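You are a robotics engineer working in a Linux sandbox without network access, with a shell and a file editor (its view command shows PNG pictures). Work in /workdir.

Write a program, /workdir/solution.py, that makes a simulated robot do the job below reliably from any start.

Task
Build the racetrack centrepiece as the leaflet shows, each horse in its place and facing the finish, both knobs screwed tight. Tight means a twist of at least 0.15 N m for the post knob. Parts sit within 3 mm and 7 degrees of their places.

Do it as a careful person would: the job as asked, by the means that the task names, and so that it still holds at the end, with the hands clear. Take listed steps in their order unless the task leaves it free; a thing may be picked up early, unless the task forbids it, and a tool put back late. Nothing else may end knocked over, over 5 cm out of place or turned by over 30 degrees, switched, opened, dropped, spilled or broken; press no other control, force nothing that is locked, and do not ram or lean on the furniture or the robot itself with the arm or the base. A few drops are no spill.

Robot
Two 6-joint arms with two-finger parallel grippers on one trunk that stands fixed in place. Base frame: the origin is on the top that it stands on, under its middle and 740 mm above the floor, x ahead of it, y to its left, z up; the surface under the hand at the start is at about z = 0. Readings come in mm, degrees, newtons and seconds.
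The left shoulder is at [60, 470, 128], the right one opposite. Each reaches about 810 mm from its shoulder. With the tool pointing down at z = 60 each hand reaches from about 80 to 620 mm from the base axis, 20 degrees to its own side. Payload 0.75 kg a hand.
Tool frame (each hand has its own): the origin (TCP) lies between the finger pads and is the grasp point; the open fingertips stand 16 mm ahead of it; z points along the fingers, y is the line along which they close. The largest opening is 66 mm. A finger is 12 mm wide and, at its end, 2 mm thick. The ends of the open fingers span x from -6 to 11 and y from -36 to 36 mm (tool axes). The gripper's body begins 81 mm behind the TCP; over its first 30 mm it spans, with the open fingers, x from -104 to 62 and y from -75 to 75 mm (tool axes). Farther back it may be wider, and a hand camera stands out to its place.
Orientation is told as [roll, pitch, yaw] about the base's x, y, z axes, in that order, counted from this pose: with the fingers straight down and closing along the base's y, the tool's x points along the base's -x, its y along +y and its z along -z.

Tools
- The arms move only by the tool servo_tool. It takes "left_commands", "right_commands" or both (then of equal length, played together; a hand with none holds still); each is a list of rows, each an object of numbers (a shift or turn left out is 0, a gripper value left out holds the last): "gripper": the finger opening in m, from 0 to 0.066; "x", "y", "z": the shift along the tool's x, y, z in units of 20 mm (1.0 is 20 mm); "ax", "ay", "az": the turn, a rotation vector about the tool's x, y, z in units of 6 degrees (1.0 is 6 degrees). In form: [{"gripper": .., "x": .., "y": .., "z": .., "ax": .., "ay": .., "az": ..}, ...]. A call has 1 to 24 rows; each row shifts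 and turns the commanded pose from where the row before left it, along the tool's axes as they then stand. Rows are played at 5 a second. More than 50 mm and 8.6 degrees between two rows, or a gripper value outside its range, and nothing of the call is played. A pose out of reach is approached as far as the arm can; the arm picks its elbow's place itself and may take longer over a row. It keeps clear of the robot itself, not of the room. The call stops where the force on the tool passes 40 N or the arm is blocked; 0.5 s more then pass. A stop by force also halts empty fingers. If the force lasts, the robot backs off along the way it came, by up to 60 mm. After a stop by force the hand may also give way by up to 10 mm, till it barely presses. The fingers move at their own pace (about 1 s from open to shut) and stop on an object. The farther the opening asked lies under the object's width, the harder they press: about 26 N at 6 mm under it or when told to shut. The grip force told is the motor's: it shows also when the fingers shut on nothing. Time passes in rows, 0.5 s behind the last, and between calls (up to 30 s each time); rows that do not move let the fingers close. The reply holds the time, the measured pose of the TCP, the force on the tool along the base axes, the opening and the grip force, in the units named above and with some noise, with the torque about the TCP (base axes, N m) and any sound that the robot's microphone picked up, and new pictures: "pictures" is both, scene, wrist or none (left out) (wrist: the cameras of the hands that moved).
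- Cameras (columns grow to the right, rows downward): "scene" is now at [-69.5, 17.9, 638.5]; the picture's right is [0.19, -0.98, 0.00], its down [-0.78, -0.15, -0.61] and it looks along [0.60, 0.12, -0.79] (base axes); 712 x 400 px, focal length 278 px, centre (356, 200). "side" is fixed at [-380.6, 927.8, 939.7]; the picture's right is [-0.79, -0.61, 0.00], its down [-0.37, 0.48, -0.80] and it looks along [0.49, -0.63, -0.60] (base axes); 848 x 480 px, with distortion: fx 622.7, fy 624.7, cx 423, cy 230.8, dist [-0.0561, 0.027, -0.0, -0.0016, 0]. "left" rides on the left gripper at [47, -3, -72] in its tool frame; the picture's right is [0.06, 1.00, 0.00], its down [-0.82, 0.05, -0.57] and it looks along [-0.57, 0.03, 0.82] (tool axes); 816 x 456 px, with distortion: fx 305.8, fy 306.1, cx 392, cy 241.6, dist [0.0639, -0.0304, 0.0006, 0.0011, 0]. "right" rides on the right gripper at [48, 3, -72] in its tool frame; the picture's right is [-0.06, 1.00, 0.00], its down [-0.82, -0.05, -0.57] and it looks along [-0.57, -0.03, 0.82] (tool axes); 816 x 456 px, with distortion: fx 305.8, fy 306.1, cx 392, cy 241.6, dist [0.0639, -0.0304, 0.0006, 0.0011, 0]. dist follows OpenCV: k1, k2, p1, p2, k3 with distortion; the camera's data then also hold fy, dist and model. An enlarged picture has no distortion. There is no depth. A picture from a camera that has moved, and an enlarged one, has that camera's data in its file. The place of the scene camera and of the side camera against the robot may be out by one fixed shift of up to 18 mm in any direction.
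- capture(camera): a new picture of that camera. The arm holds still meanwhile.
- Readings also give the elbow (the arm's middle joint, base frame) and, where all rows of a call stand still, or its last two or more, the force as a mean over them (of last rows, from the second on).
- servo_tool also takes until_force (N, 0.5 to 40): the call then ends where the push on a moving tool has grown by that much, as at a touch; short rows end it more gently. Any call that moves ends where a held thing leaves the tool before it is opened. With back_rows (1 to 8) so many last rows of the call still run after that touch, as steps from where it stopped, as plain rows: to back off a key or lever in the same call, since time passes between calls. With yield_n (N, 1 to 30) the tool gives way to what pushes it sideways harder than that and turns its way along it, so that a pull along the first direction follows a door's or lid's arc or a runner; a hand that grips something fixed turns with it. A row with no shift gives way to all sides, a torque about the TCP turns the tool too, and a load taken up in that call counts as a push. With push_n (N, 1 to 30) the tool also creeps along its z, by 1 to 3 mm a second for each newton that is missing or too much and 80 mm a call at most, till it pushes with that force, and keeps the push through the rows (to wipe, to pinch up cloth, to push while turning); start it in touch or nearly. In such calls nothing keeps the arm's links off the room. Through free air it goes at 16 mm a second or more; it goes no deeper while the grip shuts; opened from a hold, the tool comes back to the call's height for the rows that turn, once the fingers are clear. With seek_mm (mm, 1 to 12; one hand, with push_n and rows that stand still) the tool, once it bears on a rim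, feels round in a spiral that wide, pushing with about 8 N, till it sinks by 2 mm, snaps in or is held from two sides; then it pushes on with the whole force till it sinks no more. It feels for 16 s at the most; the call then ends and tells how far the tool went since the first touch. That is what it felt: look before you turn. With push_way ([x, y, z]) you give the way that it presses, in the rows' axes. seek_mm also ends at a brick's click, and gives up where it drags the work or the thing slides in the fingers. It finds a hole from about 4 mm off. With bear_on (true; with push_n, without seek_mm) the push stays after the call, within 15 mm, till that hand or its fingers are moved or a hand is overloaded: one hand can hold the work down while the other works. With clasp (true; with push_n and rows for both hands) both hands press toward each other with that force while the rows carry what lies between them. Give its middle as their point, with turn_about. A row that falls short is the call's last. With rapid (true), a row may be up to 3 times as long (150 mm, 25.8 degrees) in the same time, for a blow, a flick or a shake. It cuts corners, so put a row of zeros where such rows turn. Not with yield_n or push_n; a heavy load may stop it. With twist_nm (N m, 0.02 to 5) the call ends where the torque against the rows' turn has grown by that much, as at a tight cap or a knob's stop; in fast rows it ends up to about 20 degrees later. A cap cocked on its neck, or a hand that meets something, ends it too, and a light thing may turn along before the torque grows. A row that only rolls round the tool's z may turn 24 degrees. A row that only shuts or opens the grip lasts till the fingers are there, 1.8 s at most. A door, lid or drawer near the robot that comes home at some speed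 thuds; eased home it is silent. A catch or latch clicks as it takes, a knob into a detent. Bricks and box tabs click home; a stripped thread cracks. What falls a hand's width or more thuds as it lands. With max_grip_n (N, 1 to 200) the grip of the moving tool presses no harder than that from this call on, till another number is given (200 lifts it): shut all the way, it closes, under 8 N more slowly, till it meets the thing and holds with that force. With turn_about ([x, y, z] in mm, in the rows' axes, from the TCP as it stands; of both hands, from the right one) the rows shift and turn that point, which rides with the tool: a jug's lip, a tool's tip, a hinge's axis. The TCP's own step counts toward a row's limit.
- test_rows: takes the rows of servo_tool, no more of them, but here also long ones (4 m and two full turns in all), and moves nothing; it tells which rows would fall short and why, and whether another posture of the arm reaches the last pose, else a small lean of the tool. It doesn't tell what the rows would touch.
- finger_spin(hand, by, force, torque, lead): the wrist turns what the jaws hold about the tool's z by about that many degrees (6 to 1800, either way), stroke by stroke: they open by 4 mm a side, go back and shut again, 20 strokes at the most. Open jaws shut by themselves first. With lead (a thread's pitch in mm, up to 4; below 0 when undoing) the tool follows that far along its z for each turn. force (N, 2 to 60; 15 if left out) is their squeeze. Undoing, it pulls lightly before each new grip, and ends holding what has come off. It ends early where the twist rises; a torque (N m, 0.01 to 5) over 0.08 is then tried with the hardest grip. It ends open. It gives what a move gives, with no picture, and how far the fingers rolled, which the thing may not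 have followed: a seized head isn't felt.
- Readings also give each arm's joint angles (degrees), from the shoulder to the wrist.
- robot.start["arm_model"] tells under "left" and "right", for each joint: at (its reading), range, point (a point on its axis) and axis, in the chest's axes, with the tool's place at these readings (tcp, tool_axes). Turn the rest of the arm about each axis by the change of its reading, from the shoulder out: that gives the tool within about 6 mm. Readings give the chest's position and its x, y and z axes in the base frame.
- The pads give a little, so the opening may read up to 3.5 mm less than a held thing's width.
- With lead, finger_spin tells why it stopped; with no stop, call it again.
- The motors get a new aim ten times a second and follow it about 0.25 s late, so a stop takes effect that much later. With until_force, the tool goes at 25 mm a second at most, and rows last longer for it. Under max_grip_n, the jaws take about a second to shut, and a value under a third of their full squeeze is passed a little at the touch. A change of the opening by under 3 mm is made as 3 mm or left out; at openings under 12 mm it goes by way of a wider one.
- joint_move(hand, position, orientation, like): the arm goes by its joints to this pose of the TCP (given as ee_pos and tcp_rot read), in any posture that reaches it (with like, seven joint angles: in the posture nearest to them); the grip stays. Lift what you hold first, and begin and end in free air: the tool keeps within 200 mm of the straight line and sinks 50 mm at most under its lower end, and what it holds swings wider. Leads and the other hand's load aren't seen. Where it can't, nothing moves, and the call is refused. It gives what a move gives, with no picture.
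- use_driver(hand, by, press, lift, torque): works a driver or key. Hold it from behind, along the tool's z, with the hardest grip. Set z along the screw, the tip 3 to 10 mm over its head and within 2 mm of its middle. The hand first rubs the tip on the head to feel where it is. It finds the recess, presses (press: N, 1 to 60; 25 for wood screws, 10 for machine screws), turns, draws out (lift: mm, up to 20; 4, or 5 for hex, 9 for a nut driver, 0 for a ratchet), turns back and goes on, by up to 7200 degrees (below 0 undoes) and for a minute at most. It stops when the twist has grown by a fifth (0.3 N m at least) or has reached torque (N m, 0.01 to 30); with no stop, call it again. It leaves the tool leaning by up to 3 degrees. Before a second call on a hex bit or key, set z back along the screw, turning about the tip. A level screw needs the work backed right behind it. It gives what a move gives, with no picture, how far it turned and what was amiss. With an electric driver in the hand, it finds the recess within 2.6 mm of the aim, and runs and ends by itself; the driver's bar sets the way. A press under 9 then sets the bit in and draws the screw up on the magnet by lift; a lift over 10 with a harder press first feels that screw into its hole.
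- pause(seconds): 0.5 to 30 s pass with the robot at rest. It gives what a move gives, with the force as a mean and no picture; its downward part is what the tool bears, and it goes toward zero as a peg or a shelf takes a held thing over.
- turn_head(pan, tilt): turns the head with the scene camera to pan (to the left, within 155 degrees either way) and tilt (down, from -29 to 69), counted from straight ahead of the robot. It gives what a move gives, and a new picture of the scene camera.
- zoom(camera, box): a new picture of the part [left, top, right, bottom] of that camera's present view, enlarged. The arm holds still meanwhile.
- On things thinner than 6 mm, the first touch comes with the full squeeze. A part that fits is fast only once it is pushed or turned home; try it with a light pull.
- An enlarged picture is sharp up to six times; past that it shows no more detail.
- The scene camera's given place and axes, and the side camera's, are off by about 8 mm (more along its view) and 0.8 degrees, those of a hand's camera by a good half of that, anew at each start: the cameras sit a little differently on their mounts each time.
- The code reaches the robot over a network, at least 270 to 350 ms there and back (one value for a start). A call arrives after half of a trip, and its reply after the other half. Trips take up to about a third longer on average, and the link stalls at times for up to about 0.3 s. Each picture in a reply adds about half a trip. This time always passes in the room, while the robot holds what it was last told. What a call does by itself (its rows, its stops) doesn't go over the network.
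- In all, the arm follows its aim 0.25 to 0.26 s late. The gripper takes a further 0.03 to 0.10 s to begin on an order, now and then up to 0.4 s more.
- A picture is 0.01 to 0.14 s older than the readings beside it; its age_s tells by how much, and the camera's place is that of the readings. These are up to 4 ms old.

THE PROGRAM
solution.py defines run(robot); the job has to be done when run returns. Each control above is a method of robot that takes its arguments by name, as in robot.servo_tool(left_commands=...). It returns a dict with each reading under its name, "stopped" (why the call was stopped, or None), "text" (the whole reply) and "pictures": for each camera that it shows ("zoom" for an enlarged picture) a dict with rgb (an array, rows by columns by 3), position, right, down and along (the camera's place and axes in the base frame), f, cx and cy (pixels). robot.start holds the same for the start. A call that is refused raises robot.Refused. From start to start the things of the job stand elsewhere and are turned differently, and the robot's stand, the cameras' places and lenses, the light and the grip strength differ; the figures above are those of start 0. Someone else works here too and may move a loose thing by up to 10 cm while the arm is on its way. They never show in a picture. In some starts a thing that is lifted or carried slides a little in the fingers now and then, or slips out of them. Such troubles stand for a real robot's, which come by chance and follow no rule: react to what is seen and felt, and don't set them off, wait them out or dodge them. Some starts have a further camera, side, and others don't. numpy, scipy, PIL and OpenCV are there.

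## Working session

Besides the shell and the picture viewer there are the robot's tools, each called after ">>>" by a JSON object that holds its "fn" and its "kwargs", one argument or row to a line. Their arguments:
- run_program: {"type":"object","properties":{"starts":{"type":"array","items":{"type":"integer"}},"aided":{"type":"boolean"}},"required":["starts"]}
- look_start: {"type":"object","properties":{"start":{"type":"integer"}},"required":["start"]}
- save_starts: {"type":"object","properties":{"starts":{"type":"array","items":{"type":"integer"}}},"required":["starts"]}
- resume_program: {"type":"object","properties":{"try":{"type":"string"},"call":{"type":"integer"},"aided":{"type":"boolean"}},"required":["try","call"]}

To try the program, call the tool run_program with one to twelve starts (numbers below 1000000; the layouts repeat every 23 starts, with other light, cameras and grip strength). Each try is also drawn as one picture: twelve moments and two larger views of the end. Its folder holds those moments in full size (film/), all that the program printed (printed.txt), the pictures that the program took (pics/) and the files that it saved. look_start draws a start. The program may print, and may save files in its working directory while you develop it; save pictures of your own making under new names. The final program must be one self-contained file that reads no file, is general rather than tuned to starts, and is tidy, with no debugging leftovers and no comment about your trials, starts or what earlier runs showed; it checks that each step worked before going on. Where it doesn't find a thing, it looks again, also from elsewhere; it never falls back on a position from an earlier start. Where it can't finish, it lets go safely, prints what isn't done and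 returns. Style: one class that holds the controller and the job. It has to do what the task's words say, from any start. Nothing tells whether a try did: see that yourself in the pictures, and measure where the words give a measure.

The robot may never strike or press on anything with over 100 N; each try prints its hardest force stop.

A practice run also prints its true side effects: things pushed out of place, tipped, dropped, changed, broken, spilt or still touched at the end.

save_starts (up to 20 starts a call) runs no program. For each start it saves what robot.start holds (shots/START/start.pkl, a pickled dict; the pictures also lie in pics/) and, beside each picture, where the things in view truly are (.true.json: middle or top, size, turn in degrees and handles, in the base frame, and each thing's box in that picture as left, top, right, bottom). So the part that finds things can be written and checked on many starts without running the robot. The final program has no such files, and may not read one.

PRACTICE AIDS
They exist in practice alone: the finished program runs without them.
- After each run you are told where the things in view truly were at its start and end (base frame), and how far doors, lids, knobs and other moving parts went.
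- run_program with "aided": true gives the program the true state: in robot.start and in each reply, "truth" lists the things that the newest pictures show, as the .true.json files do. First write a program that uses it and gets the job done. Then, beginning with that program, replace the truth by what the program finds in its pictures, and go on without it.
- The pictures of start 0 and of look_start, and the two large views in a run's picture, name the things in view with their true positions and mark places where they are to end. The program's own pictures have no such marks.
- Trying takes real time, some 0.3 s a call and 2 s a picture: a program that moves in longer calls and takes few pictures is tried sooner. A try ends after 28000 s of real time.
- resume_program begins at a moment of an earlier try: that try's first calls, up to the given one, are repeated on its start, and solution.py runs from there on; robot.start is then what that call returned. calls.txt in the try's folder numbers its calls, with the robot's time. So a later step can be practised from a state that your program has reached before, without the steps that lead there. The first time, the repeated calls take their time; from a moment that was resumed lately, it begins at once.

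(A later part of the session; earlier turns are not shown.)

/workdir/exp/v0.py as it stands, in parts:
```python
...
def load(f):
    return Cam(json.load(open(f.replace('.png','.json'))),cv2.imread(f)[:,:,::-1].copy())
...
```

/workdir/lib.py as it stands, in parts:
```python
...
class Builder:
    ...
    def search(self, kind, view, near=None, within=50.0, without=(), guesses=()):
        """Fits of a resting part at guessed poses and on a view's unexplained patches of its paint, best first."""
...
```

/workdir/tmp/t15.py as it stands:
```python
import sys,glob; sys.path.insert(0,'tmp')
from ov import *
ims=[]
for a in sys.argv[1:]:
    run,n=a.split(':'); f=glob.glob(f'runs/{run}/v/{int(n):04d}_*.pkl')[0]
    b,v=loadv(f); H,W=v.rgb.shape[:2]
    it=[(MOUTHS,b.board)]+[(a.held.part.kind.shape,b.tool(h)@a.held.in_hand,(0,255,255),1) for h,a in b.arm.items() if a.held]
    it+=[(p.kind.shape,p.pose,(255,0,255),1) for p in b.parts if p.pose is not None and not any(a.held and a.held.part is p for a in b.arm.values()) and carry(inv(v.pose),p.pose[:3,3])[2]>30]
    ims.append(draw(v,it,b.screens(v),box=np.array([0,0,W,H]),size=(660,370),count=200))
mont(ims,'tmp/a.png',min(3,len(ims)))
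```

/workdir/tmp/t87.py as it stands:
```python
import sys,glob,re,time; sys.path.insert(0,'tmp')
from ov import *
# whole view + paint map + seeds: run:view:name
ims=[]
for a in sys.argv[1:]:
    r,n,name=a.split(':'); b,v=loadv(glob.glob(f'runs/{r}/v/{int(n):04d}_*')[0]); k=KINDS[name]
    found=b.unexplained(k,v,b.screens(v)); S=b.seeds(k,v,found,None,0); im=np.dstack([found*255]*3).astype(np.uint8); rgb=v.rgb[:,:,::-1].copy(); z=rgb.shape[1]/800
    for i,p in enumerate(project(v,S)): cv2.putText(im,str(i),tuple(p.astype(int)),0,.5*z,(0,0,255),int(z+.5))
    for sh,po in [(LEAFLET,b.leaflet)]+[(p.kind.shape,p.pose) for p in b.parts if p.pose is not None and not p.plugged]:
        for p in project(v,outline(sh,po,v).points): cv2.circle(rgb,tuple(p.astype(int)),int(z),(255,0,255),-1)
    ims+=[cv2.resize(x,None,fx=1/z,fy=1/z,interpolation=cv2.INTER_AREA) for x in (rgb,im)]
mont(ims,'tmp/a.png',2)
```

```bash
cd /workdir && cat > tmp/t103.py <<'E'
import sys,pickle,numpy as np
np.set_printoptions(precision=1,suppress=True,linewidth=200)
run,h=sys.argv[1:3]
L=pickle.load(open(f'runs/{run}/log.pkl','rb'))
for n in map(int,sys.argv[3:]):
    c,kw,r=L[n-1]; rows=kw.get(h+'_commands',[])
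    if h+'_ee_pos' in r: print(n,c,r[h+'_ee_pos'],r[h+'_tcp_rot'],r[h+'_joint angles'],r[h+'_force'],r[h+'_gripper_width'],np.cumsum([x.get('az',0)*6 for x in rows]).round().astype(int))
E
python3 tmp/t103.py 032_start17 right 406 410 411 415 416 452 456 457 478 482; rm -f tmp/a.png; python3 tmp/t15.py 032_start17:413 032_start17:414 032_start17:412 032_start17:419 032_start17:420 032_start17:418
```

```text
406 servo_tool [475.2, -37.0, 49.8] [1.1, 14.3, 173.8] [50.3, 52.7, 0.0, 40.9, -12.7, 79.5, -121.8] [2.6, 1.9, 1.0] 36.3 [0 0 0 0 0 0 0]
410 servo_tool [474.8, -37.4, 40.9] [1.8, 14.0, 174.3] [50.4, 53.6, 0.0, 40.9, -12.9, 79.3, -122.0] [-4.2, -6.1, 10.8] 36.3 [  0  -1  -1  -1  -1   7  13  13   7   0  -8 -14 -18 -20 -18 -14  -8  -1]
411 joint_move [474.9, -37.4, 41.5] [1.8, 14.0, 174.2] [50.4, 53.7, 0.0, 40.5, -12.9, 79.6, -122.0] [-4.3, -4.2, -1.6] 36.3 []
415 joint_move [473.4, -38.1, 40.7] [0.6, 22.9, 173.3] [52.8, 47.9, 0.0, 53.7, -21.6, 68.4, -114.1] [4.4, 7.5, 0.5] 36.3 []
416 servo_tool [465.9, -27.7, 37.5] [1.0, 22.4, 178.2] [53.7, 48.0, 0.0, 54.0, -20.7, 67.1, -118.1] [-9.3, -12.7, 15.3] 36.0 [ -1  -1  -1  -2  -2   5   5  -1  -7 -12 -18 -19 -18 -13  -7  -1]
452 servo_tool [465.5, -26.6, 42.0] [1.1, 22.0, 164.5] [54.4, 53.3, 0.0, 42.9, -21.5, 77.8, -106.4] [3.3, 4.3, 2.6] 36.0 [-1  0 -1 -1]
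456 servo_tool [456.2, -14.8, 37.1] [1.4, 21.4, 169.2] [55.5, 53.6, 0.0, 43.2, -20.8, 76.5, -109.8] [-11.4, -12.4, 11.1] 36.0 [  0   0   0  -1  -1   6   6   0  -6 -13 -17 -18 -17 -13  -7  -1]
457 joint_move [456.1, -14.8, 37.2] [1.4, 21.4, 169.3] [55.5, 53.6, 0.0, 43.1, -20.7, 76.6, -109.9] [2.2, 3.1, 4.3] 36.0 []
478 servo_tool [459.5, -16.6, 45.2] [-0.6, 23.8, -70.3] [41.4, 52.3, 0.0, 44.7, 23.1, 75.5, 107.1] [1.1, 3.1, 2.0] 36.3 [1 1 1 1]
482 servo_tool [459.1, -16.7, 38.7] [-1.1, 23.5, -70.0] [41.5, 53.2, 0.0, 44.1, 23.0, 75.9, 106.9] [11.1, 9.7, 7.5] 36.0 [ 0  0  1  1  1  7 13 17 19 18 14  8  1 -6 -6  0]
```

View /workdir/tmp/a.png

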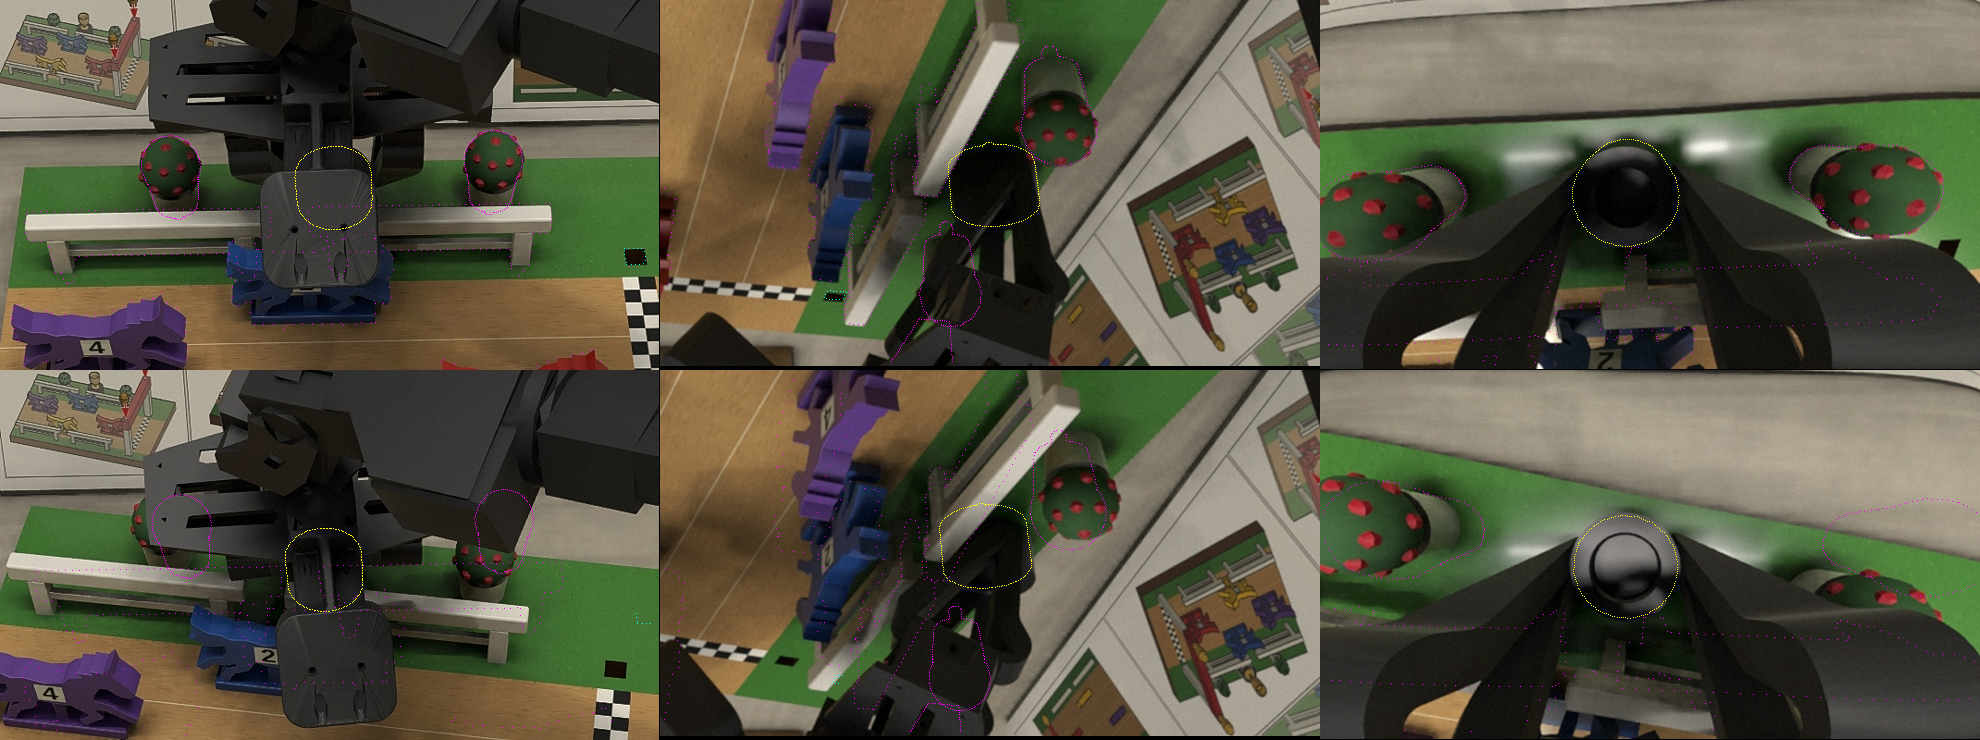

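```bash
cd /workdir && cat > tmp/t104.py <<'E'
import glob,re,numpy as np
best=[]
for f in sorted(glob.glob('runs/02[5-9]_*/log.txt')+glob.glob('runs/03*/log.txt')):
    L=open(f).read().split('\n'); name=None; seq=[]; sc=[]
    for l in L:
        m=re.search(r'PICK (.*) (left|right) slant',l)
        if m: name=m[1]
        if l.startswith('  error'):
            sc.append(float(l.split()[1]))
            if len(sc)==3: best.append((max(sc),f[5:-8],name)); sc=[]
        m=re.search(r'OFF miss ([\d.]+) height ([-\d.]+) \[(.*)\]',l)
        if m and name in('bush','podium'): v=np.array(m[3].split(),float); seq.append((float(m[1]),float(m[2]),np.hypot(*v[3:5])))
        m=re.search(r'press (\d+) (\d+) \[([^]]*)\]',l)
        if m and seq: seq.append('P%s/%.0f'%(m[2],np.hypot(*np.array(m[3].split(),float)[:2])))
        if (l.startswith('  put') or 'TROUBLE' in l) and seq:
            if any(not isinstance(s,str) and s[2]>4 and s[1]<9 for s in seq) or any(isinstance(s,str) and int(s.split('/')[1])>3 for s in seq): print(f[5:-8].replace('start',''),name,*[s if isinstance(s,str) else '(%.1f h%.1f a%.0f)'%s for s in seq[1:]][-8:],re.sub(' +',' ',l)[:48])
            seq=[]
print(len(best),sorted(best)[:24])
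E
python3 tmp/t104.py | sed 's/start//g'
```

```text
025_23 bush (2.8 h9.5 a7) (3.4 h10.9 a12) (3.3 h9.8 a3) (0.4 h7.7 a1) (1.2 h-0.0 a7)  put 0.54 [(141, 0.53), (46, 0.62), (145, 0.53)]
025_27 bush (0.9 h4.9 a0) (0.9 h0.9 a6)  put 0.54 [(124, 0.58), (95, 0.55), (119, 0.48)]
025_30 bush (1.4 h9.1 a1) (1.2 h9.7 a3) (0.6 h1.6 a3) (5.7 h-15.0 a9)  put 0.50 [(115, 0.51), (46, 0.57), (144, 0.49)]
026_52 bush (1.4 h8.2 a6) P13/2 (0.9 h0.1 a3)  put 0.68 [(141, 0.54), (117, 0.74), (142, 0.76)
027_55 podium (1.0 h5.7 a1) P20/2 (1.5 h0.6 a6) P20/1 (4.0 h0.4 a2)  put 0.66 [(149, 0.47), (165, 0.84), (100, 0.65)
031_102 podium (7.3 h13.2 a9) (0.4 h4.2 a3) P6/0 (0.9 h4.2 a5) P8/0 (0.1 h0.3 a1)  put 0.91 [(161, 0.91), (140, 0.92)] [ 0.09 -0.0
031_103 bush (1.7 h5.3 a0) P20/1 (3.7 h-1.1 a5) P20/2 (2.8 h0.6 a1)  put 0.74 [(138, 0.75), (35, 0.76), (133, 0.7)] 
031_103 podium (1.1 h5.2 a1) P20/4 (4.1 h0.5 a1)  put 0.85 [(161, 0.8), (89, 0.93), (106, 0.85)] 
032_12 bush (0.1 h8.0 a1) P20/1 (0.8 h1.2 a3) P20/4 (2.2 h-1.3 a7) P6/0 (1.6 h-0.1 a1)  put 0.72 [(142, 0.76), (99, 0.67), (144, 0.71)]
032_17 podium (0.4 h8.4 a0) P17/1 (5.7 h-0.5 a9) P11/13 (15.4 h-0.2 a3) (1.6 h11.6 a3) [435] TROUBLE the board is not where it was
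032_17 podium (0.2 h4.7 a0) P13/15 [461] TROUBLE the board is not where it was
3789 [(0.09, '027_55', 'yellow horse'), (0.1, '027_55', 'yellow horse'), (0.11, '027_55', 'yellow horse'), (0.13, '027_55', 'purple horse'), (0.14, '027_55', 'yellow horse'), (0.15, '027_55', 'purple horse'), (0.15, '027_55', 'yellow horse'), (0.16, '027_55', 'purple horse'), (0.17, '027_55', 'purple horse'), (0.17, '027_55', 'purple horse'), (0.18, '027_55', 'bush'), (0.18, '027_55', 'purple horse'), (0.21, '031_103', 'trophy'), (0.23, '027_55', 'bush'), (0.28, '032_17', 'podium'), (0.3, '032_17', 'podium'), (0.31, '032_17', 'podium'), (0.32, '032_17', 'podium'), (0.45, '031_97', 'bush'), (0.47, '031_97', 'bush'), (0.47, '031_97', 'bush'), (0.49, '027_55', 'fence'), (0.5, '027_55', 'fence'), (0.5, '031_97', 'bush')]
```

```bash
cd /workdir && awk '/\[517\] PICK/,/\[827\] MOVE/' runs/032_start17/log.txt | grep -v "stands\|settle\|error\|route" | sed 's/  */ /g' | cut -c1-150 | (head -12; echo ...; tail -22); rm -f tmp/a.png; python3 tmp/t15.py 032_start17:521 032_start17:538 2>&1 | tail -1; ls runs/032_start17/v | awk -F_ '$1>=517 && $1<=545' | tr '\n' ' '
```

```text
[517] PICK post left slant 45 width 16 skew 0 cost 3.9 at [399.06 345.14 18.2 ] t 788.0
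 look post 0.22 0.93 [ 4.12 -3.36 -1.12 0. 0. -0.64]
 search 0.34 [-2. -4. -3. 0. 0. -2.] []
[521] TROUBLE the post is not where it was
 board 0.79 [-0.01 0.01 0. 0. 0. -0. ]
 board 0.79 [-0. -0. 0. 0. 0. -0.]
 tray [ 2.36 -0.16 0. 0. 0. 0.05]
 tray [ 28.69 42.7 0. 0. 0. -14.3 ]
[539] LOCATE post t 807.1
 leads 0.34/0.82 [ -71. -344. 55.] 0.31/0.76 [-25. 348. 8.] 0.25/0.55 [ 743. -316. 7.]
 leads 0.27/0.52 [416. 197. 7.] 0.25/0.50 [ 245. -145. 54.] 0.20/0.72 [290. 345. 6.]
 [542] lead [408.92 203.43 6.93] 0.45 0.90
...
IndexError: list index out of range
0517_zright.pkl 0521_left.pkl 0525_zscene.pkl 0526_zscene.pkl 0527_zleft.pkl 0528_zright.pkl 0529_zscene.pkl 0539_pano.pkl 0542_left.pkl 0545_left.pkl 
```

```bash
cd /workdir && awk '/\[805\] PICK/,/\[827\] MOVE/' runs/032_start17/log.txt | grep -v "stands\|settle\|error\|route" | sed 's/  */ /g' | cut -c1-150; rm -f tmp/a.png; python3 tmp/t87.py 032_start17:539:post 032_start17:521:post
```

```text
[805] PICK post left slant 45 width 16 skew 0 cost 3.9 at [363.65 396.26 17.92] t 1438.0
 look post 0.71 0.94 [ 0.61 -1.44 -0.34 0. 0. -0.83]
 grip 15.0 of 16
 held 0.84 [(66, 0.86)] [ 1.58 0.03 7.25 -0.01 13.69 0.1 ] [0.78 0.35 1.2 0.92 0.91 0.86]
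 held 0.84 [(65, 0.86)] [ 0.11 -0.02 0.05 0.15 0.38 0.07] [0.78 0.36 1.21 0.94 0.92 0.87]
[812] MOVE left cost 5.2 [ 0. -85. 0.] t 1456.2
 board 0.79 [-0. 0. 0. 0. 0. 0.]
 held 0.78 [(120, 0.78), (129, 0.85), (174, 0.7)] [ -0.1 0.11 -8.1 -0.33 -13.4 0.01] [0.17 0.1 0.18 0.56 0.12 0.55]
 held 0.78 [(119, 0.78), (129, 0.86), (175, 0.71)] [-0. 0. 0. -0.02 -0.01 0.01] [0.17 0.09 0.18 0.56 0.11 0.55]
 [819] OFF miss 22.36 height 32.25 [ 19.55 0.41 30.32 0.38 -13.55 -0.24]
[820] TROUBLE the post has shifted in the fingers
 board 0.79 [ 0.02 -0. 0. 0. 0. -0. ]
[827] MOVE left cost 2.4 goal t 1480.2
```

View /workdir/tmp/a.png

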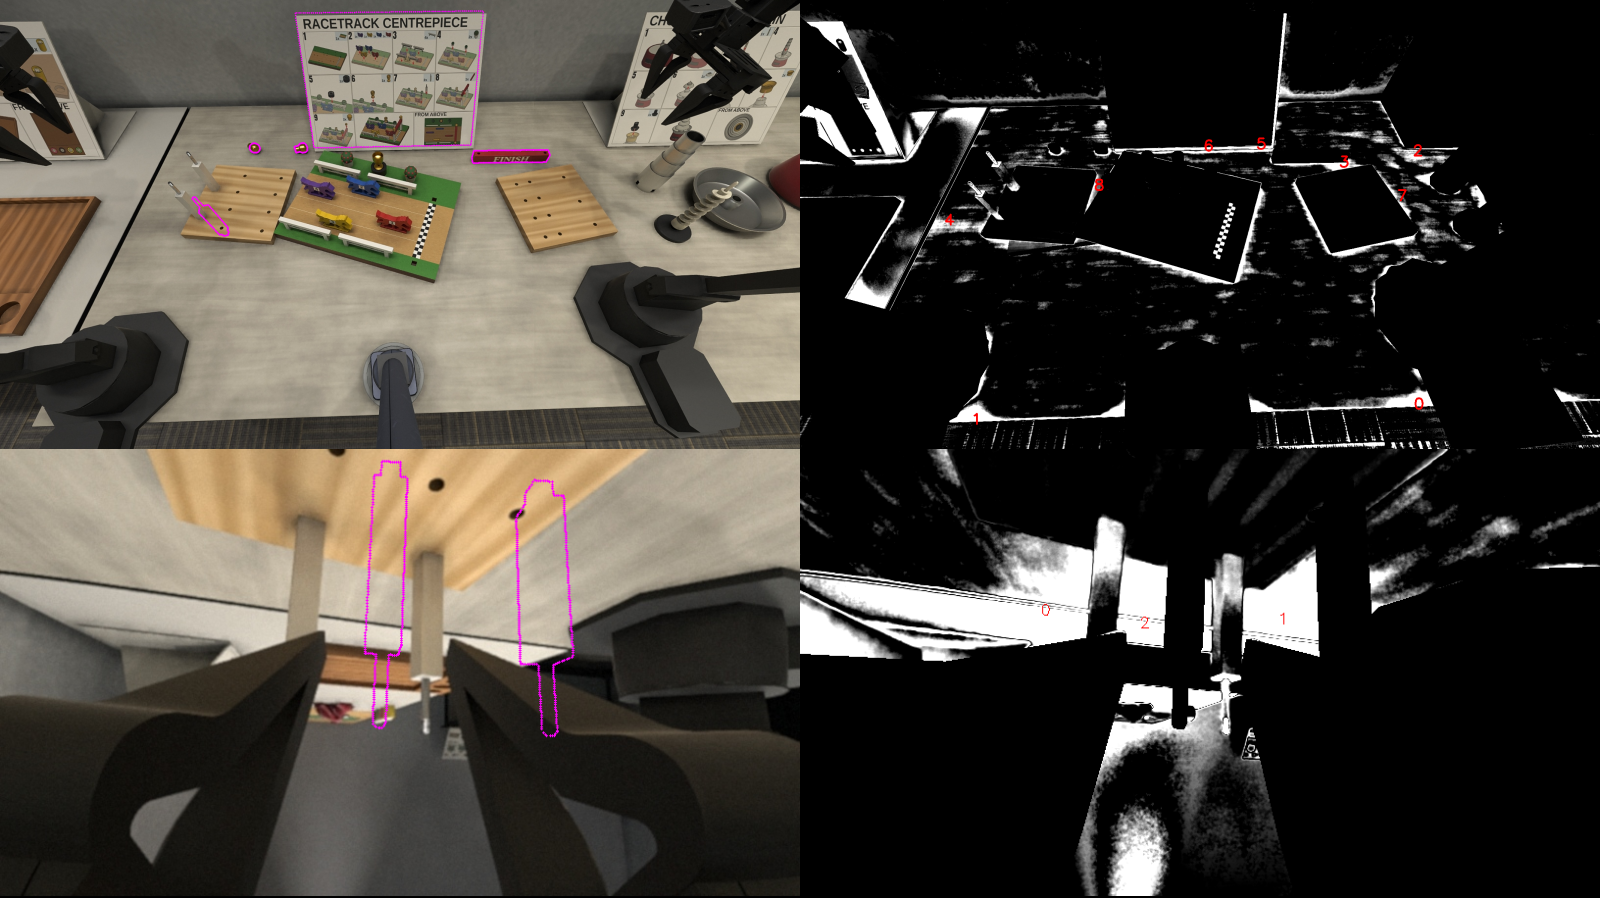

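```bash
cd /workdir && wc -l src/*.py dev.py && cat mk.sh mkx.sh
```

```text
    69 src/00_head.py
   137 src/01_geom.py
   263 src/02_shapes.py
   292 src/03_vision.py
   259 src/10_core.py
   197 src/20_calib.py
   144 src/30_plan.py
   261 src/40_find.py
   190 src/50_hold.py
   376 src/60_move.py
    91 src/65_screw.py
   146 src/70_job.py
     4 src/99_run.py
    62 dev.py
  2491 total
#!/bin/bash
cd /workdir
cat $(ls src/*.py | grep -v 99_) > lib.py
if [ -z "$1" ]; then cat src/*.py | grep -v '#D$' > solution.py; else cat lib.py dev.py $1 > solution.py; fi
python3 -m py_compile solution.py
#!/bin/bash
cd /workdir; cat exp/common.py exp/$1.py > tmp/e.py; ./mk.sh tmp/e.py
```

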